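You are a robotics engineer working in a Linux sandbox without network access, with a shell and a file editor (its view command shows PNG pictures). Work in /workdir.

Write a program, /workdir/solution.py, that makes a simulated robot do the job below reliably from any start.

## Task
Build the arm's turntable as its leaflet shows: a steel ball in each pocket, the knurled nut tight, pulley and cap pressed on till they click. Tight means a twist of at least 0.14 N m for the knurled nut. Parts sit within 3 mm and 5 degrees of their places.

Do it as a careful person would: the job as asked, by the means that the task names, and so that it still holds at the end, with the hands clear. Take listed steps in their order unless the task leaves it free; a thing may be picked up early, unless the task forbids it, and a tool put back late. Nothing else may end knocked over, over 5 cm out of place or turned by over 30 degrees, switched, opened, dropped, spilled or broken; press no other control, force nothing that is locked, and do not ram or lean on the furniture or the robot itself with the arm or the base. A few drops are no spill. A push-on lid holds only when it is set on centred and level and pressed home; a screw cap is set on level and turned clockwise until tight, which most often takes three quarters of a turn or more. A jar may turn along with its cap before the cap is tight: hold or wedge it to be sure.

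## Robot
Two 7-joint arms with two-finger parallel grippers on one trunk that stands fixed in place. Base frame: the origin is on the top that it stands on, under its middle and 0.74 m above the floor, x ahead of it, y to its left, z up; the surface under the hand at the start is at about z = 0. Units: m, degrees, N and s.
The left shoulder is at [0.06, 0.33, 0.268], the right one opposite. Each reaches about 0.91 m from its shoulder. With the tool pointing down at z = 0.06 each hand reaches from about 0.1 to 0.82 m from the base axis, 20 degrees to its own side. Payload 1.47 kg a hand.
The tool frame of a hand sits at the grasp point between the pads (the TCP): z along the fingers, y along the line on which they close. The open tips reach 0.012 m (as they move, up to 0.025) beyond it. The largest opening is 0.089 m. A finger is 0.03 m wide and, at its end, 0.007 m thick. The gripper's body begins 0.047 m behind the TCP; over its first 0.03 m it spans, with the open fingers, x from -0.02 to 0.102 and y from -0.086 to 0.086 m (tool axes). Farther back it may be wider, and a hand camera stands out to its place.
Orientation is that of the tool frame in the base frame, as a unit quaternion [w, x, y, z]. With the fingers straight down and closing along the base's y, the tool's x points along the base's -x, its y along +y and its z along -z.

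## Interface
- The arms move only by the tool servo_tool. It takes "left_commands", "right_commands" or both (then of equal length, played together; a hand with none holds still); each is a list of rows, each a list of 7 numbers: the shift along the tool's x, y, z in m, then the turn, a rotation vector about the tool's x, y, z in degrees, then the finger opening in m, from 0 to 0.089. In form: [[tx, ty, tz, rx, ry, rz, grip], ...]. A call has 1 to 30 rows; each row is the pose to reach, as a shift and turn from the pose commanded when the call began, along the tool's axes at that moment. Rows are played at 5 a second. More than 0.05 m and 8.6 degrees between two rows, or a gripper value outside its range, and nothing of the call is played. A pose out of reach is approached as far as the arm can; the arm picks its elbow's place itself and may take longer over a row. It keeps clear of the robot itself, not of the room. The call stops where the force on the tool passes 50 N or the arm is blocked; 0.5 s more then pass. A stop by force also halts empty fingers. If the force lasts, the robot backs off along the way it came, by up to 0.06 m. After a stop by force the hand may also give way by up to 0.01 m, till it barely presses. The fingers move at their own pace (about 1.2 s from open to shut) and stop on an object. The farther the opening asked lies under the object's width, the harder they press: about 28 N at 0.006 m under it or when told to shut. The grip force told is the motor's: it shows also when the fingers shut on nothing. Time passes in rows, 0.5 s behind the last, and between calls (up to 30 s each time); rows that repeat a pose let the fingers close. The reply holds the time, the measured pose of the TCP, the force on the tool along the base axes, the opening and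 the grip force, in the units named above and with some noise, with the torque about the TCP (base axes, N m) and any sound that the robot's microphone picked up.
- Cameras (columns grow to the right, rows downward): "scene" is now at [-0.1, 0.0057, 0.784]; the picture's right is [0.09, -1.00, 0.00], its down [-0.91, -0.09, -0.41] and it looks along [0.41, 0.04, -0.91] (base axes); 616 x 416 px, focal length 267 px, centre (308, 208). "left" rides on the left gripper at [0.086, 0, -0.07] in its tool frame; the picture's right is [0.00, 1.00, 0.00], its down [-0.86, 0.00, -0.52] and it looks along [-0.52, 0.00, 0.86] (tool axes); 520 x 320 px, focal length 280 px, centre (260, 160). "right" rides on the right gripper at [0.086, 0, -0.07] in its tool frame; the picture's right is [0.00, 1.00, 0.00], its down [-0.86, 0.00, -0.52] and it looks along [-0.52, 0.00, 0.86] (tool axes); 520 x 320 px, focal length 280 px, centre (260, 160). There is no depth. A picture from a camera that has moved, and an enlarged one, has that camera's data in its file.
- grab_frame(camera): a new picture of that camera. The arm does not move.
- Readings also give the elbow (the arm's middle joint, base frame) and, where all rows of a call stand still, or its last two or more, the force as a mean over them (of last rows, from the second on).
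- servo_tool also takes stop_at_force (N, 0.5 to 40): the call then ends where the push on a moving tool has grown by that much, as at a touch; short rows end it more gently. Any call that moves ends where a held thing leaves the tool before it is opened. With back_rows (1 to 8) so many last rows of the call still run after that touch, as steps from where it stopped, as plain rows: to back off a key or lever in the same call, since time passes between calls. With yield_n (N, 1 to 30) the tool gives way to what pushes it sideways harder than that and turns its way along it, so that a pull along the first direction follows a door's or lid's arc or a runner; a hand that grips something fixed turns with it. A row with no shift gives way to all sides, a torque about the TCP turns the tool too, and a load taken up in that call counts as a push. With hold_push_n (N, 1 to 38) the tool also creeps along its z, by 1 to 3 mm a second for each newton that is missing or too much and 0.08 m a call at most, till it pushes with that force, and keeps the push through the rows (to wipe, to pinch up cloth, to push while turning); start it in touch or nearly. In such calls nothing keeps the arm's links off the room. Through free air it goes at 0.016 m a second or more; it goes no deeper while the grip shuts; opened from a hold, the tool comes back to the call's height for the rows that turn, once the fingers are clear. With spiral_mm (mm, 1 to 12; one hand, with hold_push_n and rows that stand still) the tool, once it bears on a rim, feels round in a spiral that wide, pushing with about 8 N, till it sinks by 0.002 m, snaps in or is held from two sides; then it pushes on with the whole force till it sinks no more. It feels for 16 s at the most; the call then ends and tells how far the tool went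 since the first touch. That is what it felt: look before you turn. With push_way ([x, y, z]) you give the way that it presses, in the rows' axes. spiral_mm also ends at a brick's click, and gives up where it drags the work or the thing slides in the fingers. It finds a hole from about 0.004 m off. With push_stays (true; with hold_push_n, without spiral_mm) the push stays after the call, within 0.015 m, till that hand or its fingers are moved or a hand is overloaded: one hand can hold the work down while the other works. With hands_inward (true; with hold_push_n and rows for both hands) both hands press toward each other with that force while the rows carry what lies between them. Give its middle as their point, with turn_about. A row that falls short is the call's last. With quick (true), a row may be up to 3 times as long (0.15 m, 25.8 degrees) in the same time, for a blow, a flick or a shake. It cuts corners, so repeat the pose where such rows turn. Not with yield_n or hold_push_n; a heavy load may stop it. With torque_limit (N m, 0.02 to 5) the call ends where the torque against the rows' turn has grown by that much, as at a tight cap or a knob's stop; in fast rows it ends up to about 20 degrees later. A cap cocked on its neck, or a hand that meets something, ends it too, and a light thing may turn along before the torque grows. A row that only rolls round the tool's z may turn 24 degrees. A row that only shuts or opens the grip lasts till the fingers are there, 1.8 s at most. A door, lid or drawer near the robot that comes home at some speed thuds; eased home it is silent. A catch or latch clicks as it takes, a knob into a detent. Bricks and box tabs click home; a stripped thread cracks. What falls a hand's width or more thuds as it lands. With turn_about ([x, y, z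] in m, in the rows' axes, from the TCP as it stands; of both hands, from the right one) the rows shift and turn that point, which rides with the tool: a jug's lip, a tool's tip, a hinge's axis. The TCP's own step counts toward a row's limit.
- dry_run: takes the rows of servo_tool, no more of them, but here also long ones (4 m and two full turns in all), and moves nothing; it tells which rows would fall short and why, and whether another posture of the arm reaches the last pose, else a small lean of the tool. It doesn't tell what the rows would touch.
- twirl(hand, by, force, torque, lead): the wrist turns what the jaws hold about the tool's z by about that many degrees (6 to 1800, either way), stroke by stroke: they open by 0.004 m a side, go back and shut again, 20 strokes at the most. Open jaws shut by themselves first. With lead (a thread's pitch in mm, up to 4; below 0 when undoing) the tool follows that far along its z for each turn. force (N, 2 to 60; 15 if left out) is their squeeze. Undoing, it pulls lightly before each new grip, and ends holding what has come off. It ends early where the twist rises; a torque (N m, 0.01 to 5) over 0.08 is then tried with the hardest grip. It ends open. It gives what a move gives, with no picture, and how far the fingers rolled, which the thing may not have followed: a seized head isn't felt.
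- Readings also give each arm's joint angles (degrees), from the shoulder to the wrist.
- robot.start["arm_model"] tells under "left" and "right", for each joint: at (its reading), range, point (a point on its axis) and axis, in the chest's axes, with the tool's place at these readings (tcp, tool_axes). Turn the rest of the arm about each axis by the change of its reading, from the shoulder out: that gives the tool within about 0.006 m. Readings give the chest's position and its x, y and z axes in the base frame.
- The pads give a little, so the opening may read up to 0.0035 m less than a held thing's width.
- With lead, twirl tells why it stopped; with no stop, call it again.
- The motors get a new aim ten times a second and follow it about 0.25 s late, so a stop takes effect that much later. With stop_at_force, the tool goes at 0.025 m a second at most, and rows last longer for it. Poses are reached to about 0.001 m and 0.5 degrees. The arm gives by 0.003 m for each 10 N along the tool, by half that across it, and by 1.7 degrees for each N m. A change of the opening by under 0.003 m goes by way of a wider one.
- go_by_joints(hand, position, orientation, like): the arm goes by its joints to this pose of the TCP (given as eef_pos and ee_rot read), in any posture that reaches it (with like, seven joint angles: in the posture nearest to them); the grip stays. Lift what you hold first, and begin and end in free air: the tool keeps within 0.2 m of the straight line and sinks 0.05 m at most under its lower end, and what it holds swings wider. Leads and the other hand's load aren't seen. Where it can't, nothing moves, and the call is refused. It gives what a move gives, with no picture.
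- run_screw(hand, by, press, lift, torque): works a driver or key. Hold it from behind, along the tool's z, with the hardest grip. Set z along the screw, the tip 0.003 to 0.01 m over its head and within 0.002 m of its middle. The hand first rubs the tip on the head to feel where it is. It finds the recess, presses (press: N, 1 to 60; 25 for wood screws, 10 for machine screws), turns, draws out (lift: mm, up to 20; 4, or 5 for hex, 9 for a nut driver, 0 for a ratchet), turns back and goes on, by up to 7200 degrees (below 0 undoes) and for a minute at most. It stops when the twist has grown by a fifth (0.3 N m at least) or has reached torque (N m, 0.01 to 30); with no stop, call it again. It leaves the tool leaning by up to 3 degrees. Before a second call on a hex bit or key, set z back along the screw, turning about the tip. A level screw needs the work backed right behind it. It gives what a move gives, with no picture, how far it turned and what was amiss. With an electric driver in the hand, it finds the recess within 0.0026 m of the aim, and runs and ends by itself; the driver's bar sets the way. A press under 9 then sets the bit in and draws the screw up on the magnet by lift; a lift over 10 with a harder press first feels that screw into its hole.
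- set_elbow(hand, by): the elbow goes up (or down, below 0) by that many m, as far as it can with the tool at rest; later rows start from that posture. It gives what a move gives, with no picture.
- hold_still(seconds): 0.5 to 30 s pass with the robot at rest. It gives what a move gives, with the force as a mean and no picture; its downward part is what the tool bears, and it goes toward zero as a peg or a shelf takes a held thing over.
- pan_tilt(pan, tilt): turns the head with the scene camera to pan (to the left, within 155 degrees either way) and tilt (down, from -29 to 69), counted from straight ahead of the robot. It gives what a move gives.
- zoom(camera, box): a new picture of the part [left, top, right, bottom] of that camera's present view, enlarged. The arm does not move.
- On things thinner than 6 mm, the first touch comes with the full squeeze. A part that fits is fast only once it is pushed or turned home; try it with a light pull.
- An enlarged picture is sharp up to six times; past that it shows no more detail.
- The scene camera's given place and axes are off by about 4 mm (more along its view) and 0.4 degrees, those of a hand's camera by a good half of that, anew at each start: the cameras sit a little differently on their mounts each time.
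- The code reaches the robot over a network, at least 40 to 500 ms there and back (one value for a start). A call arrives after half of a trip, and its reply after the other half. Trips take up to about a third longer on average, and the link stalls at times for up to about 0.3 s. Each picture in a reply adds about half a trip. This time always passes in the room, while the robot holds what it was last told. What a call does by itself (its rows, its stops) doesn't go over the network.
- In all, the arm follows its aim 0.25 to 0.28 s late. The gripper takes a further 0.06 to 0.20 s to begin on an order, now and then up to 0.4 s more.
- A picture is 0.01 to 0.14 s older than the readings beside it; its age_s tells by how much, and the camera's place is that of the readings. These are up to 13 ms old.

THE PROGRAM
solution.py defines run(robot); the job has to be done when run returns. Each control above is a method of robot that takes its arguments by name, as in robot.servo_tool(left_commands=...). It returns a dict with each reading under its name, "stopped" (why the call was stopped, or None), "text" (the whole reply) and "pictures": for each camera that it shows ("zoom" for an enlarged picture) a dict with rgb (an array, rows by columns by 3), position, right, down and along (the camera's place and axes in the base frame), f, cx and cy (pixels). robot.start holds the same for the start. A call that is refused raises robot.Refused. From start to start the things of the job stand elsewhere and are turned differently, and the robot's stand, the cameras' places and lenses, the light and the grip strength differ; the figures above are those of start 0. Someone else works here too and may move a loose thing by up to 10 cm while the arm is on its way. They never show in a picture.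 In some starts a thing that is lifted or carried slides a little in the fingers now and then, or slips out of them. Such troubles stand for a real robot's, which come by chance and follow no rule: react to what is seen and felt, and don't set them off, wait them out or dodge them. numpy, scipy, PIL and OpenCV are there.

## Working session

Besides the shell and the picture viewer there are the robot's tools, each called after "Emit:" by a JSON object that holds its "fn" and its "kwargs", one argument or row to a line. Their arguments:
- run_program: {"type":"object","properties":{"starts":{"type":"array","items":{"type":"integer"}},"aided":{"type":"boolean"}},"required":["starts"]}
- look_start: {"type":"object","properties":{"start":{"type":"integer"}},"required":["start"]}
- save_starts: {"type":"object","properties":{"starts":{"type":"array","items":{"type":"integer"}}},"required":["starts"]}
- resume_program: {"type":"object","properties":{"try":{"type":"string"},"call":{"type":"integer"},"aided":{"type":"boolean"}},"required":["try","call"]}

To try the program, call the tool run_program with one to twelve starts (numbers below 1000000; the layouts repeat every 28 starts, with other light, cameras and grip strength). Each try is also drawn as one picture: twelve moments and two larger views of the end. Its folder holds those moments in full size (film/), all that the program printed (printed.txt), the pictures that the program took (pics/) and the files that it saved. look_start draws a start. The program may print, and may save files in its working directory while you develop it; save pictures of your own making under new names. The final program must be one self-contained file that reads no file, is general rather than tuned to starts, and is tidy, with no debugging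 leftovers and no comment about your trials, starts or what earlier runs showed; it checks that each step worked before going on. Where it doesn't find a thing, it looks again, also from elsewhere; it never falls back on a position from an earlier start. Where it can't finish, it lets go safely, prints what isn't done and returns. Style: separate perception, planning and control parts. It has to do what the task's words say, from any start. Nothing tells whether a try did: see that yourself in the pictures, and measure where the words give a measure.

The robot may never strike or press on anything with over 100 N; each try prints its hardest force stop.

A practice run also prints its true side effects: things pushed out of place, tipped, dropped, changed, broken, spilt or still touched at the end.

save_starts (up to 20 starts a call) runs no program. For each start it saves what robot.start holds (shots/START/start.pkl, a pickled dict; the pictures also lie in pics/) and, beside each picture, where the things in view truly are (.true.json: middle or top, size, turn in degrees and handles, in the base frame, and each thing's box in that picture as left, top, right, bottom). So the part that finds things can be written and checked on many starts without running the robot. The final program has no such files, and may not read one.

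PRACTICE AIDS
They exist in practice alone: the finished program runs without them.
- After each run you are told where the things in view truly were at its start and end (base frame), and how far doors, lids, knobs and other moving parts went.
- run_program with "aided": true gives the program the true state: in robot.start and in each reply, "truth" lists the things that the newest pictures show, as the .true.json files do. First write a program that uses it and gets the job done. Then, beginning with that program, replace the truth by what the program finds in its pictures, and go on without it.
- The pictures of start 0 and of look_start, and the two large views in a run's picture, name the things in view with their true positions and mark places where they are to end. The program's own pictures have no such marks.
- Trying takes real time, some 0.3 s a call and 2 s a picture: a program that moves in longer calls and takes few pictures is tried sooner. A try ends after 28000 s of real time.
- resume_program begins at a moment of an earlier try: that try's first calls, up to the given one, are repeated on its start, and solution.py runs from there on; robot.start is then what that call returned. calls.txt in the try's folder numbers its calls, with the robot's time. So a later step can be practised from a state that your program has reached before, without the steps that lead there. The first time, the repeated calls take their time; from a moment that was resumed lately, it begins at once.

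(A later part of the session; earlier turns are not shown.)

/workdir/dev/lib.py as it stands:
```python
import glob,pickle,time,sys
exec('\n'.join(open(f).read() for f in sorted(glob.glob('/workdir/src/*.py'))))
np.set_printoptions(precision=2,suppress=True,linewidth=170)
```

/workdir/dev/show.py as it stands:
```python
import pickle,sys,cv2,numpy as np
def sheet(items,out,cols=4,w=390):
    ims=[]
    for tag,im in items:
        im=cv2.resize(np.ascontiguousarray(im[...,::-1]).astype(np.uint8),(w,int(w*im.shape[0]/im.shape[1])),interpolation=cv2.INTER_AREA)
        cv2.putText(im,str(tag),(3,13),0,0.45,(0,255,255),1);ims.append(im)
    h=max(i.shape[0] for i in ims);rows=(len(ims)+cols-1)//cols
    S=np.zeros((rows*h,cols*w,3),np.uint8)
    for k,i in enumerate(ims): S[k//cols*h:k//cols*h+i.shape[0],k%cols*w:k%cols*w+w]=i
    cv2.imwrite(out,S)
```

```bash
cd /workdir; cat src/60_job.py
```

```text
# ---------------------------------------------------------------- the job

PARKING = np.array([(0.30, 0.50, 0.35), (0.08, 0.70, 0.35)])   # for the left hand; mirrored for the right
CALIBRATION_VIEWS = ((60, 0, 0.21), (120, 15, 0.33), (180, -15, 0.22), (240, 0, 0.33), (300, 15, 0.21))
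GOOD_FIT = 0.45
SQUEEZE = 0.007
BALL_RELEASE = 0.0085
NUT_TORQUE = 0.2


class Scout:
    """Moves the cameras about to find the turntable and the parts."""

    def __init__(self, robot):
        self.arms = [Arm(robot, side) for side in ('left', 'right')]
        self.head = Head(robot, self.arms)
        self.bench = Bench(self.head.aim())

    def park(self, arm):
        if arm.parked:
            return
        usual, further = PARKING * [1, np.sign(arm.kinematics.shoulder[1]), 1]
        place = usual if apart(usual, self.bench.turntable) > 0.33 else further
        arm.travel(arm.kinematics.resting(place, arm.joints), self.bench.obstacles())
        arm.parked = True

    def make_way_for(self, arm):
        for other in self.arms:
            if other is not arm:
                self.park(other)

    def view_from_above(self, target, distance, arms=None, **wishes):
        """Bring a hand's camera to face a target; tells which hand."""
        obstacles = self.bench.obstacles()
        offers = [(arm, arm.best(viewing_choices(target, distance, **wishes), arm.points(), obstacles))
                  for arm in arms or self.arms]
        offers = [(arm, choice) for arm, choice in offers if choice and choice.crowding < 0.7]
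        if not offers:
            raise Mishap('no hand can look there')
        arm, choice = min(offers, key=lambda offer: offer[1].cost + 0.7 * offer[0].parked)
        self.make_way_for(arm)
        arm.travel(choice.posture, obstacles)
        return arm

    def get_bearings(self):
        """Find the base and the backdrop, true up the cameras on the base, and take stock of the parts."""
        bench = self.bench
        self.make_way_for(None)
        bench.front = backdrop_front(self.head.look(bench.turntable, 0.6), BACKDROP_ROWS)
        seen = detect(self.head.look(bench.turntable, 0.28), bench.turntable, 0.3, [BASE])
        if seen:
            bench.turntable = seen[0].foot
        else:
            self.sweep_for_turntable()
        bench.mounted.append(BASE)
        for arm in sorted(self.arms, key=lambda arm: apart(arm.kinematics.shoulder, bench.turntable)):
            self.calibrate(arm)
        if seen and apart(seen[0].foot, bench.turntable) < 0.02:
            self.head.frame_error = seen[0].foot - bench.turntable
        self.survey()

    def sweep_for_turntable(self):
        bench, part = self.bench, self.bench.landmark()
        for place in sorted(bench.cells(0.18), key=lambda place: apart(place, bench.turntable)):
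            try:
                arm = self.view_from_above(place, 0.4, [arm for arm in self.arms if arm.holding])
            except Mishap:
                continue
            seen = detect(arm.look().without(arm.held_solids()), place + part.seat * UP, 0.2, [part])
            if seen:
                bench.turntable = at_height(seen[0].foot, 0)
                return
        raise Stuck('the turntable is nowhere to be seen')

    def sight_turntable(self, arm, reach=0.005):
        """A view of the turntable and the foot that it shows; Mishap, with its new place noted, if it has moved."""
        bench, part = self.bench, self.bench.landmark()
        view = arm.look(bench.seat(part), 0.08).without(arm.held_solids())
        pose, support = fit(view, part, Pose(bench.seat(part)), reach)
        if support > GOOD_FIT:
            return view, at_height(pose.position, 0)
        seen = detect(arm.look().without(arm.held_solids()), bench.seat(part), 0.14, [part])
        if seen:
            bench.turntable = at_height(seen[0].foot, 0)
        else:
            self.sweep_for_turntable()
        raise Mishap('the turntable was not where it had been')

    def calibrate(self, arm):
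        """Measure how the camera sits on the hand, and the base's place, from views all round the base."""
        for _ in range(3):
            sightings = []
            for turn, pitch, distance in CALIBRATION_VIEWS:
                yaw = arm.kinematics.bearing(self.bench.turntable) + turn
                try:
                    self.view_from_above(self.bench.turntable, distance, [arm], wished_yaw=yaw, wished_pitch=pitch)
                    sightings.append(self.sight_turntable(arm, 0.014))
                except Mishap as mishap:
                    print(f'{arm.side} camera: {mishap}')
            if len(sightings) < 3:
                return
            error, foot, misfit = calibrate(*zip(*sightings))
            if misfit < 0.6:
                if not any(other.frame_error.any() for other in self.arms) or apart(foot, self.bench.turntable) > 0.004:
                    self.bench.turntable = at_height(foot, 0)
                arm.camera_error, arm.frame_error = error, foot - self.bench.turntable
                return

    def survey(self):
        """Look over the work area with the scene camera, piece by piece."""
        self.make_way_for(None)
        for x, y in product((0.17, 0.47), (-0.3, 0.0, 0.3)):
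            centre = np.array([x, self.bench.turntable[1] + y, 0.0])
            self.bench.note(self.head.look(centre, 0.19), centre, 0.16, close=False)

    def find(self, part):
        """A thing of that kind. If none is known: look where one was lost, then from the head, then all over."""
        bench = self.bench
        for look in range(40):
            if bench.leads and look == 0 and part is not BALL or not bench.candidates(part):
                self.look_again(look)
            else:
                return bench.candidates(part)[0]
        raise Stuck(f'no {part.name} is to be seen')

    def look_again(self, count):
        bench = self.bench
        if not bench.leads and count % 12 == 1:
            return self.survey()
        place = bench.leads.pop() if bench.leads else bench.least_seen()
        try:
            arm = self.view_from_above(place, 0.33, wished_yaw=100 * count if count > 12 else None, wished_pitch=-15)
        except Mishap:
            return bench.looks.append(2 * (apart(bench.cells(), place) < 0.1))
        return bench.note(arm.look(place, 0.16), place, 0.15, close=True)


class Builder(Scout):
    """Fetches the parts and fits them."""

    def plan_grasp(self, arm, thing):
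        points = hand_points(approach_opening(thing.part))
        return arm.best(grasp_choices(thing), points, self.bench.obstacles(but=thing), backed=HOVER)

    def plan_placing(self, arm, grip, foot):
        points = hand_points(grip.part.width + 0.006)
        return arm.best(placing_choices(grip, foot), points, self.bench.obstacles(turntable=grip.part is BALL))

    def best_arm(self, thing):
        """The arm that can best take a thing, and if possible also fit it."""
        costs = {}
        for arm in self.arms:
            grasp = self.plan_grasp(arm, thing)
            if grasp:
                placing = self.plan_placing(arm, grasp.grip, self.bench.turntable + 0.1 * UP)
                costs[arm] = grasp.cost + (placing.cost if placing else 8) + 0.7 * arm.parked + 2 * thing.failed_arms.count(arm)
        if not costs:
            thing.failed_arms += self.arms
            raise Mishap('it lies out of reach')
        return min(costs, key=costs.get)

    def sight(self, thing, view, reach, least):
        """The camera's place, and the foot of a thing as it shows from there."""
        pose, support = fit(view, thing.part, Pose(thing.foot), reach)
        if support < least:
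            self.bench.lose(thing)
            raise Mishap('it was not where it had been seen')
        thing.foot = pose.position
        return view.pose.position, pose.position

    def approach(self, arm, thing):
        """Bring the open fingers close over a thing, looking twice on the way; tells the grasp."""
        bench, part = self.bench, thing.part
        arm.travel(self.plan_grasp(arm, thing).posture, bench.obstacles())
        arm.set_fingers(approach_opening(part))
        view = arm.look(thing.foot, part.radius + 0.05)
        bench.note(view, thing.foot, 0.065, close=True)
        if thing not in bench.things:
            bench.lose(thing)
            raise Mishap('it was not where it had been seen')
        sightings = [self.sight(thing, view, 0.003, 0)]
        for _ in range(3):
            choice = self.plan_grasp(arm, thing)
            if choice is None or choice.crowding > 1.3:
                thing.failed_yaws.append(choice.yaw if choice else 0)
                raise Mishap('the fingers have no room round it')
            if arm.pose.turn_to(choice.pose) > 3:
                arm.travel(choice.posture, bench.obstacles())
            arm.move(choice.pose.backed(0.04))
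            planned = thing.foot
            sightings.append(self.sight(thing, arm.look(thing.foot, part.radius + 0.012), 0.007, GOOD_FIT))
            height = resting_height(part, triangulate(part, sightings, thing.foot)[2])
            thing.foot = seen_higher(sightings[-1][0], thing, height)
            if norm(thing.foot - planned) < 0.0025:
                break
        return replace(choice, pose=choice.grip.hand(thing.foot, choice.yaw))

    def pick_up(self, arm, thing):
        part = thing.part
        self.make_way_for(arm)
        thing.failed_arms.append(arm)
        grasp = self.approach(arm, thing)
        thing.failed_yaws.append(grasp.yaw)
        goal = grasp.pose.raised(-0.0015 if part is WASHER else 0)
        if not arm.reaches([goal]):
            raise Mishap('the hand cannot come down on it that way')
        arm.feel_to(goal, 3)
        if norm(arm.pose.position - grasp.pose.position) > 0.003:
            raise Mishap('the fingers met something on the way down')
        arm.set_fingers(part.width - SQUEEZE)
        if not arm.grips(part):
            raise Mishap('the fingers did not close on it')
        grip = grasp.grip.seen_at(thing.foot, arm.pose)
        arm.holding = replace(grip, middle=grip.middle * [1, 0, 1])
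        self.bench.things.remove(thing)
        self.origin = thing.foot
        if part is not BALL:
            arm.holding = self.inspect_grip(arm) or arm.holding
        arm.move(arm.pose.raised(0.035), step=0.012)

    def inspect_grip(self, arm):
        """The grip as the hand's camera shows it, or None if the part does not show as it should."""
        part, held = arm.holding.part, arm.holding.held(arm.pose)
        view = arm.look(held.place(part.height / 2 * UP), part.radius + 0.006)
        pose, support = fit(view, part, arm.holding.held(arm.pose), 0.005)
        return arm.holding.seen_at(pose.position, arm.pose) if support > GOOD_FIT else None

    def release(self, arm, rise):
        arm.set_fingers(arm.holding.part.width + 0.007)
        arm.holding = None
        arm.move(arm.pose.raised(rise), step=0.02)

    def set_down(self, arm):
        """Put the held part on the table, where an upright hand can take it to the turntable."""
        bench, part = self.bench, arm.holding.part
        shoulder = min((other.kinematics.shoulder for other in self.arms), key=lambda point: apart(point, bench.turntable))
        spots = bench.free_spots(self.head.look(bench.turntable, 0.4), part)
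        spots.sort(key=lambda spot: apart(spot, arm.pose.position) + 3 * max(0, abs(apart(spot, shoulder) - 0.4) - 0.15))
        for spot in spots[:40:4] + [self.origin]:
            choice = self.plan_placing(arm, arm.holding, spot)
            if choice and choice.crowding < 0.6:
                arm.carry([choice.pose.raised(0.035)], bench.obstacles())
                arm.feel_to(choice.pose.raised(-0.002), 3)
                bench.things.append(Thing(part, spot, 1.0))
                return self.release(arm, 0.05)
        raise Stuck(f'there is no room to set the {part.name} down')

    def check_hold(self, arm):
        if not arm.grips(arm.holding.part):
            raise Mishap('it slipped out of the fingers')

    def follow_turntable(self, arm):
        """Look at the turntable and take in how far it has crept."""
        view, foot = self.sight_turntable(arm)
        exact = self.bench.landmark() is BASE or apart(foot, self.bench.turntable) > 0.0012
        self.bench.turntable = foot if exact else (foot + self.bench.turntable) / 2
        return view

    def count_balls(self, view):
        bench = self.bench
        bench.pockets = pocket_angles(view, bench.turntable, bench.pockets)
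        for index in range(POCKETS):
            seen = holds_ball(view, bench.pocket(index))
            bench.filled[index] = bench.filled[index] if seen is None else seen

    def plan_pocket(self, arm):
        """The empty pocket that the held ball is best put in, and the pose for that."""
        offers = [(index, self.plan_placing(arm, arm.holding, self.bench.pocket(index) + BALL_RELEASE * UP))
                  for index in np.flatnonzero(~self.bench.filled)]
        offers = [(index, choice) for index, choice in offers if choice and choice.crowding < 1]
        if not offers:
            raise Mishap('the hand reaches no empty pocket')
        return min(offers, key=lambda offer: offer[1].cost)

    def fit_ball(self, arm):
        bench = self.bench
        for _ in range(3):
            index, choice = self.plan_pocket(arm)
            arm.carry([choice.pose.raised(0.05)], bench.obstacles())
            self.check_hold(arm)
            self.count_balls(self.follow_turntable(arm))
            goal = choice.grip.hand(bench.pocket(index) + BALL_RELEASE * UP, choice.yaw)
            if not bench.filled[index] and norm(goal.position - choice.pose.position) < 0.008:
                break
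        else:
            raise Mishap('no empty pocket was found')
        arm.move(goal.raised(0.02))
        if arm.feel_to(goal, 3) and norm(arm.pose.position - goal.position) > 0.003:
            raise Mishap('the hand met something over the pocket')
        self.check_hold(arm)
        self.release(arm, 0.085)
        bench.filled[index] = True
        if bench.filled.all():
            self.count_balls(self.follow_turntable(arm))
        if bench.filled.all():
            bench.mounted.append(BALL)

    def bring_over_spindle(self, arm):
        """Hold the part just over the spindle; tells the yaw of the hand."""
        bench, part = self.bench, arm.holding.part
        choice = self.plan_placing(arm, arm.holding, bench.seat(part))
        if choice is None or choice.crowding > 1:
            raise Mishap('this hand cannot fit it')
        if part is NUT and norm(arm.holding.middle[:2]) + abs(arm.holding.pitch) > 0.0015:
            raise Mishap('it has to be gripped afresh, upright and centred')
        clear = (max(thing.foot[2] + thing.part.height for thing in bench.assembled()) + 0.014) * UP
        over = arm.holding.hand(bench.turntable + clear, choice.yaw)
        aside = 0.14 * over.axes[:, 1] * np.sign((arm.pose.position - over.position) @ over.axes[:, 1])
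        lookouts = [over.shifted(shift) for shift in (aside, -aside, aside + 0.08 * UP, -aside + 0.08 * UP)]
        arm.carry(lookouts if part in (CAGE, PLATTER) else [over], bench.obstacles())
        self.check_hold(arm)
        self.follow_turntable(arm)
        arm.move(arm.holding.hand(bench.turntable + clear, choice.yaw))
        grip = self.inspect_grip(arm)
        if grip is None or norm(grip.middle - arm.holding.middle) > 0.0012:
            raise Mishap('it slid in the fingers')
        return choice.yaw

    def lower(self, arm, yaw, height, force):
        """Lower the held part on the spindle towards a height, feeling for the way in if it catches."""
        for _ in range(4):
            hand = arm.holding.hand(self.bench.turntable + (height - 0.002) * UP, yaw)
            if arm.pose.position[2] - hand.position[2] > 0.001:
                arm.feel_to(hand, force)
            self.check_hold(arm)
            if arm.holding.held(arm.pose).position[2] < height + 0.003:
                return
            arm.push_down(force, spiral_mm=2)
        raise Mishap('it does not go down on the spindle')

    def press_home(self, arm):
        for force in (24, 32, 40):
            if 'snap' not in arm.sounds:
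                arm.feel_to(arm.pose.raised(-0.025), force)
        if 'snap' not in arm.sounds:
            raise Mishap('it did not click')

    def screw_on(self, arm):
        """Turn the nut down the thread until the twist says that it is tight."""
        for _ in range(6):
            grip, arm.holding = arm.holding, None
            report = arm.twirl(by=720, lead=THREAD_PITCH_MM, torque=NUT_TORQUE)
            if 'nothing' in report:
                raise Mishap('the fingers lost it while turning')
            if 'twist' in report:
                return
        raise Mishap('it does not get tight')

    def check_seated(self, arm, part):
        seat = self.bench.seat(part)
        view = arm.look(seat + part.height / 2 * UP, part.radius + 0.012)
        pose, support = fit(view, part, Pose(seat), 0.004)
        if support < GOOD_FIT or apart(pose.position, seat) > 0.002:
            raise Mishap('it does not sit in its place')
        self.bench.mounted.append(part)
        if part is CAGE:
            self.count_balls(view)

    def fit_on_spindle(self, arm):
        part = arm.holding.part
        yaw = self.bring_over_spindle(arm)
        arm.sounds = ''
        if part is NUT:
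            self.lower(arm, yaw, BASE.height - 0.002, 4)
            self.screw_on(arm)
            arm.move(arm.pose.raised(0.05), step=0.02)
        else:
            self.lower(arm, yaw, part.seat, 8)
            if part in (PULLEY, CAP):
                self.press_home(arm)
            self.release(arm, max(0.05, 0.125 - part.seat))
        self.check_seated(arm, part)

    def recover(self):
        """After a mishap: hands clear and empty, and whatever they held accounted for."""
        for arm in self.arms:
            if arm.parked:
                continue
            if arm.holding and arm.grips(arm.holding.part):
                if apart(arm.pose.position, self.bench.turntable) < 0.08:
                    arm.move(Pose(at_height(arm.pose.position, max(arm.pose.position[2], 0.15)), arm.pose.axes), step=0.015)
                self.set_down(arm)
                continue
            if arm.holding:
                self.bench.leads.append(at_height(arm.pose.position, 0))
                arm.holding = None
            arm.set_fingers(min(arm.opening + 0.007, WIDEST))
            if arm.pose.position[2] < 0.125:
                arm.move(arm.pose.backed(0.05))

    def mount(self, part):
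        mishaps = 0
        while part not in self.bench.mounted:
            try:
                self.recover() if mishaps else None
                thing = self.find(part)
                arm = self.best_arm(thing)
                self.pick_up(arm, thing)
                self.fit_ball(arm) if part is BALL else self.fit_on_spindle(arm)
                mishaps = 0
            except Mishap as mishap:
                print(f'{part.name}: {mishap}')
                mishaps += 1
                if mishaps > 8:
                    raise Stuck(f'the {part.name} could not be fitted') from mishap


def run(robot):
    builder = Builder(robot)
    try:
        builder.get_bearings()
        for part in ORDER:
            builder.mount(part)
        builder.make_way_for(None)
    except (Stuck, Mishap, robot.Refused) as trouble:
        missing = ', '.join(part.name for part in ORDER if part not in builder.bench.mounted)
        print(f'Not done: {missing} ({trouble}).')
        return
    print('The turntable is built.')
```

Emit:
{"fn": "run_program", "kwargs": {
  "starts": [1,3,10,11],
  "aided": true
}}

```text
start 1: the program ran to its end; ended at 539 s after 292 calls; force stops 0; side effects: none; picture: runs/022_start1/film.png
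truly, at the start (base frame, m): turntable base middle [0.336, 0.039, 0.046], turned 167.0 degrees; ball cage middle [0.266, 0.234, 0.009], turned 164.0 degrees; steel ball middle [0.448, -0.222, 0.01], turned -39.0 degrees; steel ball middle [0.51, -0.154, 0.01], turned -83.0 degrees; steel ball middle [0.432, -0.128, 0.01], turned 25.0 degrees; platter middle [0.554, 0.224, 0.014], turned 157.0 degrees; sealed bearing middle [0.417, -0.303, 0.005], turned 49.0 degrees; brass washer middle [0.317, -0.219, 0.006], turned -85.0 degrees; toothed pulley middle [0.483, 0.013, 0.007], turned -174.0 degrees; knurled nut middle [0.394, -0.383, 0.011], turned -33.0 degrees; encoder cap middle [0.437, -0.173, 0.007], turned 100.0 degrees; turntable leaflet middle [0.635, -0.12, 0.133], turned -90.0 degrees; blue fuse middle [0.366, 0.355, 0.019], turned -90.0 degrees; red fuse middle [0.308, 0.355, 0.019], turned -90.0 degrees; thumb nut middle [0.448, 0.355, 0.007], turned -90.0 degrees; yellow fuse middle [0.25, 0.355, 0.019], turned -90.0 degrees
truly, at the end (base frame, m): turntable base middle [0.336, 0.039, 0.046], turned 167.0 degrees; ball cage middle [0.335, 0.04, 0.025], turned 120.0 degrees; steel ball middle [0.238, -0.291, 0.01], turned -16.0 degrees; steel ball middle [0.448, -0.222, 0.01], turned -39.0 degrees; steel ball middle [0.383, 0.018, 0.026], turned -59.0 degrees; steel ball middle [0.3, 0.001, 0.026], turned -84.0 degrees; steel ball middle [0.341, 0.09, 0.026], turned -1.0 degrees; steel ball middle [0.287, 0.061, 0.026], turned 60.0 degrees; steel ball middle [0.331, -0.011, 0.026], turned -22.0 degrees; sealed bearing middle [0.417, -0.303, 0.005], turned 49.0 degrees; nylon spacer middle [0.251, -0.071, 0.007], turned -3.0 degrees; brass washer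 middle [0.317, -0.219, 0.006], turned -85.0 degrees; toothed pulley middle [0.483, 0.013, 0.007], turned -174.0 degrees; knurled nut middle [0.394, -0.383, 0.011], turned -33.0 degrees; encoder cap middle [0.437, -0.173, 0.007], turned 100.0 degrees; turntable leaflet middle [0.635, -0.12, 0.133], turned -90.0 degrees
[12] left camera: the turntable was not where it had been
[19] left camera: the turntable was not where it had been
[25] left camera: the turntable was not where it had been
[267] steel ball: it was not where it had been seen
[284] steel ball: it was not where it had been seen
[299] steel ball: it was not where it had been seen
[316] steel ball: it was not where it had been seen
[336] steel ball: it was not where it had been seen
[345] steel ball: the left arm finds no way there
[349] steel ball: the left arm finds no way there
[398] steel ball: the left arm finds no way there
[412] steel ball: it was not where it had been seen
[427] steel ball: it was not where it had been seen
[443] steel ball: it was not where it had been seen
[455] steel ball: it was not where it had been seen
[478] steel ball: it was not where it had been seen
[499] steel ball: it was not where it had been seen
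[518] steel ball: it was not where it had been seen
[538] steel ball: it was not where it had been seen
[538] Not done: steel ball, platter, pulley, bearing, spacer, washer, knurled nut, encoder cap (the steel ball could not be fitted).

start 3: the program ran to its end; ended at 1150 s after 511 calls; force stops 0; side effects: none; picture: runs/022_start3/film.png
truly, at the start (base frame, m): turntable base middle [0.191, -0.017, 0.046], turned -3.0 degrees; ball cage middle [0.28, 0.211, 0.009], turned 19.0 degrees; steel ball middle [0.374, 0.043, 0.01], turned -69.0 degrees; steel ball middle [0.33, 0.023, 0.01], turned 12.0 degrees; platter middle [0.458, 0.199, 0.014], turned -86.0 degrees; sealed bearing middle [0.494, -0.035, 0.005], turned 80.0 degrees; nylon spacer middle [0.343, -0.043, 0.007], turned -53.0 degrees; brass washer middle [0.358, -0.184, 0.006], turned -84.0 degrees; toothed pulley middle [0.418, -0.062, 0.007], turned 46.0 degrees; knurled nut middle [0.478, -0.226, 0.011], turned -115.0 degrees; encoder cap middle [0.433, -0.141, 0.007], turned -173.0 degrees; blue fuse middle [0.366, 0.355, 0.019], turned -90.0 degrees; turntable leaflet middle [0.632, -0.115, 0.133], turned -89.0 degrees; thumb nut middle [0.448, 0.355, 0.007], turned -90.0 degrees; red fuse middle [0.308, 0.355, 0.019], turned -90.0 degrees; yellow fuse middle [0.25, 0.355, 0.019], turned -90.0 degrees
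truly, at the end (base frame, m): turntable base middle [0.191, -0.016, 0.046], turned -3.0 degrees; ball cage middle [0.19, -0.017, 0.025], turned 7.0 degrees; steel ball middle [0.2, 0.035, 0.025], turned -83.0 degrees; steel ball middle [0.243, -0.01, 0.025], turned 43.0 degrees; steel ball middle [0.145, 0.01, 0.025], turned 128.0 degrees; steel ball middle [0.169, 0.031, 0.025], turned -18.0 degrees; steel ball middle [0.236, -0.044, 0.025], turned -144.0 degrees; steel ball middle [0.213, -0.064, 0.025], turned 94.0 degrees; platter middle [0.191, -0.017, 0.049], turned 3.0 degrees; sealed bearing middle [0.191, -0.017, 0.062], turned 80.0 degrees; nylon spacer middle [0.191, -0.017, 0.074], turned -56.0 degrees; brass washer middle [0.191, -0.017, 0.082], turned -74.0 degrees; toothed pulley middle [0.191, -0.017, 0.05], turned 46.0 degrees; knurled nut middle [0.191, -0.016, 0.096], turned 69.0 degrees; encoder cap middle [0.191, -0.016, 0.106], turned -139.0 degrees; terminal block middle [0.32, 0.42, 0.011], turned -90.0 degrees
[43] left camera: the left arm finds no way there
[205] steel ball: it was not where it had been seen
[320] steel ball: it was not where it had been seen
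[335] steel ball: the left arm finds no way there
[375] steel ball: it was not where it had been seen
[382] steel ball: the left arm finds no way there
[428] steel ball: it was not where it had been seen
[446] steel ball: it was not where it had been seen
[469] steel ball: it was not where it had been seen
[494] steel ball: it was not where it had been seen
[506] steel ball: it was not where it had been seen
[601] steel ball: it was not where it had been seen
[621] steel ball: it was not where it had been seen
[644] steel ball: it was not where it had been seen
[666] steel ball: it was not where it had been seen
[1150] The turntable is built.

start 10: the program ran to its end; ended at 760 s after 407 calls; force stops 0; side effects: none; picture: runs/022_start10/film.png
truly, at the start (base frame, m): turntable base middle [0.314, -0.408, 0.046], turned -90.0 degrees; ball cage middle [0.236, -0.185, 0.009], turned -136.0 degrees; steel ball middle [0.436, -0.641, 0.01], turned -24.0 degrees; steel ball middle [0.097, -0.527, 0.01], turned 137.0 degrees; steel ball middle [0.478, -0.445, 0.01], turned -17.0 degrees; steel ball middle [0.115, -0.691, 0.01], turned 33.0 degrees; steel ball middle [0.277, -0.742, 0.01], turned -124.0 degrees; steel ball middle [0.501, -0.535, 0.01], turned -171.0 degrees; steel ball middle [0.507, -0.602, 0.01], turned 152.0 degrees; steel ball middle [0.316, -0.563, 0.014], turned -21.0 degrees; steel ball middle [0.337, -0.726, 0.01], turned 167.0 degrees; platter middle [0.449, -0.183, 0.014], turned 133.0 degrees; sealed bearing middle [0.207, -0.363, 0.005], turned -166.0 degrees; nylon spacer middle [0.471, -0.492, 0.007], turned -1.0 degrees; brass washer middle [0.349, -0.612, 0.007], turned -89.0 degrees; toothed pulley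 middle [0.482, -0.365, 0.007], turned -42.0 degrees
truly, at the end (base frame, m): turntable base middle [0.314, -0.408, 0.046], turned -90.0 degrees; ball cage middle [0.314, -0.408, 0.025], turned 164.0 degrees; steel ball middle [0.318, -0.46, 0.025], turned 13.0 degrees; steel ball middle [0.364, -0.422, 0.025], turned -79.0 degrees; platter middle [0.315, -0.407, 0.049], turned 118.0 degrees; sealed bearing middle [0.271, -0.386, 0.048], turned 176.0 degrees; nylon spacer middle [0.471, -0.492, 0.007], turned -1.0 degrees; brass washer middle [0.349, -0.612, 0.007], turned -89.0 degrees; toothed pulley middle [0.315, -0.407, 0.05], turned -57.0 degrees; knurled nut middle [0.427, -0.572, 0.011], turned 176.0 degrees; encoder cap middle [0.355, -0.715, 0.007], turned -21.0 degrees; turntable leaflet middle [0.642, -0.52, 0.133], turned -90.0 degrees
[30] left camera: the left arm finds no way there
[171] steel ball: it was not where it had been seen
[517] bearing: the right hand did not get there (stopped in row 12 (right hand): the held thing left the tool; the commanded pose is now the measured one)
[760] Not done: bearing, spacer, washer, knurled nut, encoder cap (no bearing is to be seen).

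start 11: the program ran to its end; ended at 273 s after 149 calls; force stops 0; side effects: none; picture: runs/022_start11/film.png
truly, at the start (base frame, m): turntable base middle [0.363, -0.437, 0.046], turned -86.0 degrees; ball cage middle [0.135, -0.175, 0.009], turned -62.0 degrees; steel ball middle [0.256, -0.408, 0.01], turned 10.0 degrees; steel ball middle [0.453, -0.561, 0.01], turned -132.0 degrees; steel ball middle [0.119, -0.671, 0.01], turned -44.0 degrees; steel ball middle [0.153, -0.714, 0.01], turned -123.0 degrees; steel ball middle [0.424, -0.604, 0.01], turned -104.0 degrees; steel ball middle [0.382, -0.299, 0.01], turned 128.0 degrees; steel ball middle [0.218, -0.507, 0.01], turned 90.0 degrees; steel ball middle [0.262, -0.766, 0.01], turned -23.0 degrees; steel ball middle [0.491, -0.667, 0.01], turned 151.0 degrees; steel ball middle [0.13, -0.402, 0.01], turned 111.0 degrees; platter middle [0.469, -0.165, 0.014], turned -18.0 degrees; sealed bearing middle [0.541, -0.306, 0.005], turned 101.0 degrees; nylon spacer middle [0.338, -0.322, 0.007], turned 173.0 degrees; brass washer middle [0.292, -0.601, 0.01], turned -116.0 degrees
truly, at the end (base frame, m): turntable base middle [0.363, -0.437, 0.046], turned -86.0 degrees; ball cage middle [0.363, -0.437, 0.025], turned -122.0 degrees; steel ball middle [0.256, -0.408, 0.01], turned 10.0 degrees; steel ball middle [0.39, -0.393, 0.026], turned 98.0 degrees; steel ball middle [0.218, -0.507, 0.01], turned 90.0 degrees; steel ball middle [0.13, -0.402, 0.01], turned 111.0 degrees; platter middle [0.469, -0.165, 0.014], turned -18.0 degrees; sealed bearing middle [0.541, -0.306, 0.005], turned 101.0 degrees; nylon spacer middle [0.338, -0.322, 0.007], turned 173.0 degrees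; toothed pulley middle [0.501, -0.384, 0.007], turned -167.0 degrees; yellow fuse middle [0.25, -0.045, 0.019], turned -90.0 degrees; red fuse middle [0.308, -0.045, 0.019], turned -90.0 degrees; terminal block middle [0.248, 0.02, 0.011], turned -90.0 degrees; terminal block middle [0.32, 0.02, 0.011], turned -90.0 degrees; blue fuse middle [0.366, -0.045, 0.019], turned -90.0 degrees; terminal block middle [0.392, 0.02, 0.011], turned -90.0 degrees
[147] steel ball: it was not where it had been seen
[164] steel ball: it was not where it had been seen
[180] steel ball: it was not where it had been seen
[192] steel ball: it was not where it had been seen
[202] steel ball: it was not where it had been seen
[212] steel ball: it was not where it had been seen
[223] steel ball: it was not where it had been seen
[233] steel ball: it was not where it had been seen
[272] steel ball: it was not where it had been seen
[272] Not done: steel ball, platter, pulley, bearing, spacer, washer, knurled nut, encoder cap (the steel ball could not be fitted).
```

```bash
cd /workdir; cat dev/trace.py; cat dev/log.py; cat dev/tr.sh; ls runs/022_start1; ls runs/022_start1/pics | wc -l
```

```text
# ======== dev tracer (not part of the final program)
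import pickle as _pk, time as _time, traceback as _tb, builtins as _bi, zlib as _zl
_LOG=open('trace.txt','w',buffering=1); _PICS=[]; _FITS=[]; _S=dict(t=0,n=0,truth=[],calls=0)
_NAMES={'base':'turntable base','bearing':'sealed bearing','spacer':'nylon spacer','washer':'brass washer','pulley':'toothed pulley'}
def _r(a,k=1000,n=1): return np.round(np.asarray(a,float)*k,n).tolist()
def _w(*a): _bi.print(f"[{_S['t']:.0f}s c{_S['calls']}]",*a,file=_LOG)
def print(*a): _w('PRINT',*a); _bi.print(f"[{_S['t']:.0f}]",*a)
def _truth(part,foot):
    T=[t for t in _S['truth'] if t['name']==_NAMES.get(part.name,part.name)]
    if not T: return ''
    t=min(T,key=lambda t:apart(t['centre'],foot))
    return f"err{_r(foot-at_height(t['centre'],t['foot_top_z'][0]))} z{t['foot_top_z'][0]} tilt{t['tilt']}"
class _Robot:
    def __init__(s,r): s._r=r; s.start=r.start; s.Refused=r.Refused
    def __getattr__(s,name):
        def f(**kw):
            _S['calls']+=1
            try: r=getattr(s._r,name)(**kw)
            except s.Refused as e: _w('REFUSED',name,e,kw if name=='go_by_joints' else '',_S.get('q')); raise
            _S['t']=r.get('t',_S['t'])
            if r.get('pictures') and name in('zoom','grab_frame'):
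                p=dict(list(r['pictures'].values())[0]); p['shape']=p['rgb'].shape; p['rgb']=cv2.imencode('.png',np.ascontiguousarray(p['rgb'],np.uint8))[1].tobytes()
                _S['truth']=r.get('truth',[]); _PICS.append(dict(cam=kw['camera'],pic=p,truth=_S['truth'],t=_S['t'])); _w('  pic',len(_PICS)-1,kw)
            elif name=='dry_run':
                if 'fall short' in r['text']: _w('  dry',r['text'][:260].replace('\n',' '))
            else:
                h=kw.get('hand') or ('left' if 'left_commands' in kw else 'right'); rows=kw.get(h+'_commands',[])
                w,x,y,z=r[h+'_ee_rot']; yp=yaw_and_pitch(Rotation.from_quat([x,y,z,w]).as_matrix())
                _S['q']={k:r[k+'_joint angles'] for k in('left','right')}
                known=('t:','left_','right_','chest','head','left joints allow','right joints allow')
                extra=' '.join(l for l in r['text'].split('\n') if not l.startswith(known))
                _w(' ',name[:5],h[0],len(rows),{k:v for k,v in kw.items() if not k.endswith('commands') and k not in('position','orientation','like','hand','push_way')} or '',_r(r[h+'_eef_pos']),_r(yp,1,0),'F',r[h+'_ft_force'],'o',_r(r[h+'_opening']),r[h+'_gripper_force'],extra[:300])
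            return r
        return f
_fit=fit
def fit(view,part,pose,reach):
    p,s=_fit(view,part,pose,reach)
    _w('  fit',part.name,'at',_r(p.position),'shift',_r(pose.local(p.position))[:2],'support',round(s,2),_truth(part,p.position))
    _FITS.append(dict(pic=len(_PICS)-1,part=part.name,pose=(p.position,p.axes),guess=pose.position,reach=reach,view=(view.pose.position,view.pose.axes),support=s,wood=_S.get('wood'),clear=np.packbits(view.clear>0.5)))
    return p,s
_cm=colour_maps
def colour_maps(rgb,wood): _S['wood']=wood; return _cm(rgb,wood)
_detect=detect
def detect(view,centre,half,parts,**k):
    F=_detect(view,centre,half,parts,**k); _w('  detect',[(t.part.name.split()[-1],*_r(t.foot[:2],n=0),round(t.score,2)) for t in F])
    _PICS[-1].update(view=(view.pose.position,view.pose.axes),wood=_S.get('wood'),centre=centre,half=half,clear=np.packbits(view.clear>0.5)); return F
_cal=calibrate
def calibrate(v,f):
    e,foot,m=_cal(v,f); _w('  calibrate',_r(e.position),_r(np.degrees(to_rotvec(e.axes)),1,2),_r(foot),round(m,2),_truth(BASE,foot)); return e,foot,m
_tri=triangulate
def triangulate(p,s,g):
    f=_tri(p,s,g); _w('  triangulate',_r(f),_truth(p,f)); return f
def _wrap(cls,name,after=None):
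    g=getattr(cls,name)
    def f(s,*a,**k):
        if not after: _w(name,*[getattr(x,'side',None) or getattr(getattr(x,'part',x),'name','') for x in a])
        r=g(s,*a,**k)
        if after: _w('  '+name,after(s,r,*a))
        return r
    setattr(cls,name,f)
for _n in 'calibrate survey look_again pick_up set_down fit_ball fit_on_spindle recover check_seated lower'.split():
    if hasattr(Builder,_n): _wrap(Builder,_n)
_wrap(Builder,'plan_grasp',lambda s,c,arm,t:(arm.side,_r(t.foot),c and (int(c.yaw),c.grip.pitch,_r(c.grip.middle),round(float(c.cost),2),round(float(c.crowding),2))))
_wrap(Builder,'inspect_grip',lambda s,g,arm:(g and _r(g.middle),'was',_r(arm.holding.middle)))
_wrap(Builder,'count_balls',lambda s,g,v:(round(float(np.degrees(s.bench.pockets[0])),1),''.join('o' if f else '.' for f in s.bench.filled)))
_run=run
def run(robot):
    t0=_time.time()
    try: _run(_Robot(robot))
    except Exception: _w(_tb.format_exc()); _bi.print(_tb.format_exc()[-700:])
    finally: _w('real',_time.time()-t0); _pk.dump(dict(pics=_PICS,fits=_FITS),open('log.pkl','wb'))
import sys; sys.path.insert(0,'dev')
from lib import *
from show import sheet
PARTS={P.name:P for P in (BASE,)+ORDER}
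_N={'base':'turntable base','bearing':'sealed bearing','spacer':'nylon spacer','washer':'brass washer','pulley':'toothed pulley'}
class Log:
    def __init__(s,run):
        s.run=glob.glob(f'/workdir/runs/{run}*')[0]; d=pickle.load(open(s.run+'/log.pkl','rb')); s.pics,s.fits=d['pics'],d['fits']
    def pic(s,i):
        p=dict(s.pics[i]['pic']); p['rgb']=cv2.imdecode(np.frombuffer(p['rgb'],np.uint8),1); return p
    def view(s,i):
        f=next((f for f in s.fits if f['pic']==i),None) or s.pics[i]
        p=s.pic(i); v=View(p,f['wood'] if f.get('wood') is not None else commonest_chroma(p['rgb']))
        if 'view' in f: v.pose=Pose(*f['view']); v.clear=np.unpackbits(f['clear'])[:v.clear.size].reshape(v.clear.shape).astype(np.float32)
        return v
    def truth(s,i,part,near):
        T=[t for t in s.pics[i]['truth'] if t['name']==_N.get(part.name,part.name)]
        if not T: return None
        t=min(T,key=lambda t:apart(t['centre'],near)); return at_height(t['centre'],t['foot_top_z'][0])
    def draw(s,i,k=2):
        v=s.view(i); im=(v.rgb*(0.75+0.25*v.clear[...,None])).astype(np.uint8); im=cv2.resize(im,None,fx=k,fy=k,interpolation=cv2.INTER_CUBIC)
        for f in s.fits:
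            if f['pic']==i:
                for p in (Outline(v,PARTS[f['part']],Pose(*f['pose']),0.002).pixels[::2]+0.5)*k-0.5: cv2.circle(im,(int(p[0]*16),int(p[1]*16)),28,(0,255,0),-1,cv2.LINE_AA,4)
        return im
if __name__=='__main__':
    items=[]
    cols=int(sys.argv[1])
    for a in sys.argv[2:]:
        if ':' in a: L=Log(a[:-1]); continue
        items.append((a,L.draw(int(a))))
    sheet(items,'m.png',cols=cols,w=min(780,1500//cols))
#!/bin/sh
# tr.sh run from to : trace between sim times
awk -v a=$2 -v b=$3 '{t=substr($1,2)+0; if(t>=a&&t<=b) print}' /workdir/runs/$1*/trace.txt | grep -v '\] park' | sed 's/stopped in row \([0-9]*\) ([a-z]* hand): the force on the tool changed by as much as w.*/TOUCH row \1/; s/, /,/g; s/\.0\b//g' | cut -c1-${4:-190}
calls.txt
film
film.png
log.pkl
pics
printed.txt
solution.py
trace.txt
162
```

```bash
cd /workdir; tail -qn1 runs/022*/trace.txt; dev/tr.sh 022_start1/ 0 70 | cut -c1-200 | head -70
```

```text
[538s c292] real 848.8048119544983
[760s c407] real 1353.1962299346924
[272s c149] real 439.49871921539307
[1150s c511] real 2105.6821863651276awk: fatal: cannot open file `/workdir/runs/022_start1/*/trace.txt' for reading: No such file or directory
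```

```bash
cd /workdir; dev/tr.sh 022_start1 0 1 >/dev/null; sed -i 's#/workdir/runs/$1\*/trace.txt#$(ls -d /workdir/runs/$1* | head -1)/trace.txt#' dev/tr.sh; sed -i "s#glob.glob(f'/workdir/runs/{run}\*')\[0\]#sorted(glob.glob(f'/workdir/runs/{run}*'))[0]#" dev/log.py; dev/tr.sh 022_start1 0 80 220 | grep -v ' pic ' | head -70
```

```text
[4s c1]   go_by l 0  [300,500.2,349.9] [-144,-0] F [0.2,-0.3,-0.6] o 89 0 
[7s c2]   go_by r 0  [300.1,-499.6,349.6] [145,0] F [0.1,-0.4,-0.3] o 88.6 0.1 
[7s c4]   detect [('base',340,37,0.99)]
[7s c4] calibrate left
[12s c5]   go_by l 0  [353,40.3,127.5] [15,0] F [-0.4,0.6,-0.1] o 89 0.1 
[12s c7]   fit base at [331.2,38.6,0] shift [-8.7,1.4] support 0.38 err[-4.8,-0.4,0] z0 tilt0
[12s c8]   detect [('base',332,38,0.96)]
[12s c8] PRINT left camera: the turntable was not where it had been
[16s c9]   go_by l 0  [309.1,-47.5,225.1] [75,15] F [-0.2,-0.4,0.2] o 89 0 
[16s c10]   fit base at [334.4,37.2,0] shift [2.5,-1.1] support 0.78 err[-1.6,-1.8,0] z0 tilt0
[19s c11]   go_by l 0  [299.9,70.9,129.5] [135,-15] F [-0.9,0.8,0.1] o 89 0.1 
[19s c12]   fit base at [336.6,36.1,0] shift [4.7,-2.2] support 0.4 err[0.6,-2.9,0] z0 tilt0
[19s c13]   detect [('base',336,37,0.98)]
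[19s c13] PRINT left camera: the turntable was not where it had been
[22s c14]   go_by l 0  [361.8,44.4,240.4] [-165,-0] F [-0.4,-0.5,-0.2] o 89 0.1 
[22s c15]   fit base at [336.7,39.4,0] shift [0.8,2.2] support 0.95 err[0.7,0.4,0] z0 tilt0
[25s c16]   go_by l 0  [340.7,56.3,127.2] [-105,15] F [0.3,-0.6,0.1] o 89 0 
[25s c17]   fit base at [337.2,43.3,0] shift [1.2,6.1] support 0.38 err[1.2,4.3,0] z0 tilt0
[25s c18]   detect [('base',337,43,0.91)]
[25s c18] PRINT left camera: the turntable was not where it had been
[25s c18] calibrate right
[29s c19]   go_by l 0  [299.4,500.2,350] [-145,0] F [0.2,-0.1,-0.5] o 89 0.1 
[32s c20]   go_by r 0  [329.8,55.1,127.7] [120,-0] F [-0.3,0.4,-0.3] o 88.6 0.1 
[32s c22]   fit base at [337.9,33.9,0] shift [0.9,-9.3] support 1.16 err[1.9,-5.1,0] z0 tilt0
[36s c23]   go_by r 0  [425.5,43.4,225.2] [180,15] F [-0.2,0.5,-0.2] o 88.6 0 
[36s c24]   fit base at [343.3,39,0] shift [6.4,-4.2] support 1.12 err[7.3,0,0] z0 tilt0
[38s c25]   go_by r 0  [313.8,3.4,129.6] [-120,-15] F [-0.2,-0.3,0.3] o 88.6 0.1 
[38s c26]   fit base at [339.4,44.5,0] shift [2.5,1.2] support 1.1 err[3.4,5.5,0] z0 tilt0
[41s c27]   go_by r 0  [329.5,69.9,240] [-75,-0] F [0.2,-0.2,0.3] o 88.6 0.1 
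[41s c28]   fit base at [335.1,46.4,0] shift [-1.9,3.1] support 1.17 err[-0.9,7.4,0] z0 tilt0
[43s c29]   go_by r 0  [317.9,48.3,126.9] [-15,15] F [0.1,-0.4,-0.2] o 88.6 0.2 
[43s c30]   fit base at [328.5,42.8,0] shift [-8.4,-0.5] support 1.09 err[-7.5,3.8,0] z0 tilt0
[43s c30]   calibrate [-0.7,4.6,5.5] [-0.01,0.02,-0.5] [335.6,40,-1.1] 0.33 err[-0.4,1,-1.1] z0 tilt0
[43s c30] survey
[46s c31]   go_by r 0  [453.6,-276.5,252.1] [-118,7] F [0,0.2,-0.1] o 88.6 0.2 
[48s c32]   go_by r 0  [299.8,-500.2,350.4] [145,0] F [-0.3,-0.7,0.6] o 88.6 0.1 
[48s c33]   detect [('washer',320,-221,1),('ring',292,-237,0.96),('ball',92,-110,0.96),('ring',250,-152,0.96),('ball',236,-290,0.96),('ring',249,-237,0.96),('ring',250,-194,0.96),('ball',186,-279,0.95),('ring',292,-195,0
[48s c34]   detect [('spacer',250,-70,1),('ball',213,-97,0.98),('ball',222,34,0.97),('ball',159,-89,0.96),('ball',171,19,0.96),('ball',92,-110,0.96)]
[48s c35]   detect [('cage',269,235,1),('cap',313,361,0.86),('ball',285,366,0.77)]
[48s c36]   detect [('nut',393,-384,0.99),('bearing',417,-304,0.99),('washer',318,-221,1),('cap',437,-173,0.98),('ring',377,-153,0.98),('ring',334,-153,0.98),('ring',334,-195,0.97),('ring',334,-237,0.95),('ball',449,-223
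[48s c37]   detect [('pulley',484,13,0.99)]
[48s c38]   detect [('platter',559,224,1),('cap',312,362,0.86),('ring',393,428,0.77),('ring',585,467,0.74),('ring',466,429,0.71),('ring',568,481,0.69),('ring',324,414,0.58)]
[48s c38]   plan_grasp ('left',[268.5,234.5,0],(165,12,[8.2,0,24.7],1.26,0))
[48s c38]   plan_grasp ('right',[268.5,234.5,0],(330,0,[0,0,24.7],0.42,0))
[48s c38] pick_up right ball cage
[48s c38]   plan_grasp ('right',[268.5,234.5,0],(330,0,[0,0,24.7],0.42,0))
[71s c39]   go_by r 0  [503.7,-192.6,291.5] [-123,3] F [1.2,0,-0.3] o 88.6 0 
[73s c40]   go_by r 0  [267.4,235,142.7] [-30,0] F [0.1,-0.3,-0.9] o 88.6 0.1 
[74s c41]   servo r 1  [268.3,234.5,143.3] [-30,0] F [0.3,0.1,0.2] o 53.9 0 
[74s c42]   detect [('cage',266,235,0.99)]
[74s c42]   fit ball cage at [266.8,234.8,0] shift [0.8,-0.2] support 1.78 err[0.8,0.8,0] z0 tilt0
[74s c42]   plan_grasp ('right',[266.8,234.8,0],(330,0,[0,0,24.7],0.06,0))
[77s c43]   servo r 3  [267.2,232.9,73.8] [-30,0] F [0.2,0.2,0.5] o 53.9 0 
[77s c44]   fit ball cage at [266.7,234.9,0] shift [-0.1,0.1] support 1.78 err[0.7,0.9,0] z0 tilt0
[77s c44]   triangulate [267,234.7,-0.6] err[1,0.7,-0.6] z0 tilt0
```

```bash
cd /workdir; dev/tr.sh 022_start1 0 26 220 | grep ' pic '; python3 dev/log.py 3 022_start1: 3 5 6 8 9 12
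```

```text
[7s c3]   pic 0 {'camera': 'scene','box': [80,54,536,362]}
[7s c4]   pic 1 {'camera': 'scene','box': [201,136,415,280]}
[12s c6]   pic 2 {'camera': 'left'}
[12s c7]   pic 3 {'camera': 'left','box': [84,0,437,217]}
[12s c8]   pic 4 {'camera': 'left'}
[16s c10]   pic 5 {'camera': 'left','box': [147,35,372,173]}
[19s c12]   pic 6 {'camera': 'left','box': [91,1,428,208]}
[19s c13]   pic 7 {'camera': 'left'}
[22s c15]   pic 8 {'camera': 'left','box': [147,35,371,173]}
[25s c17]   pic 9 {'camera': 'left','box': [84,0,436,217]}
[25s c18]   pic 10 {'camera': 'left'}
```

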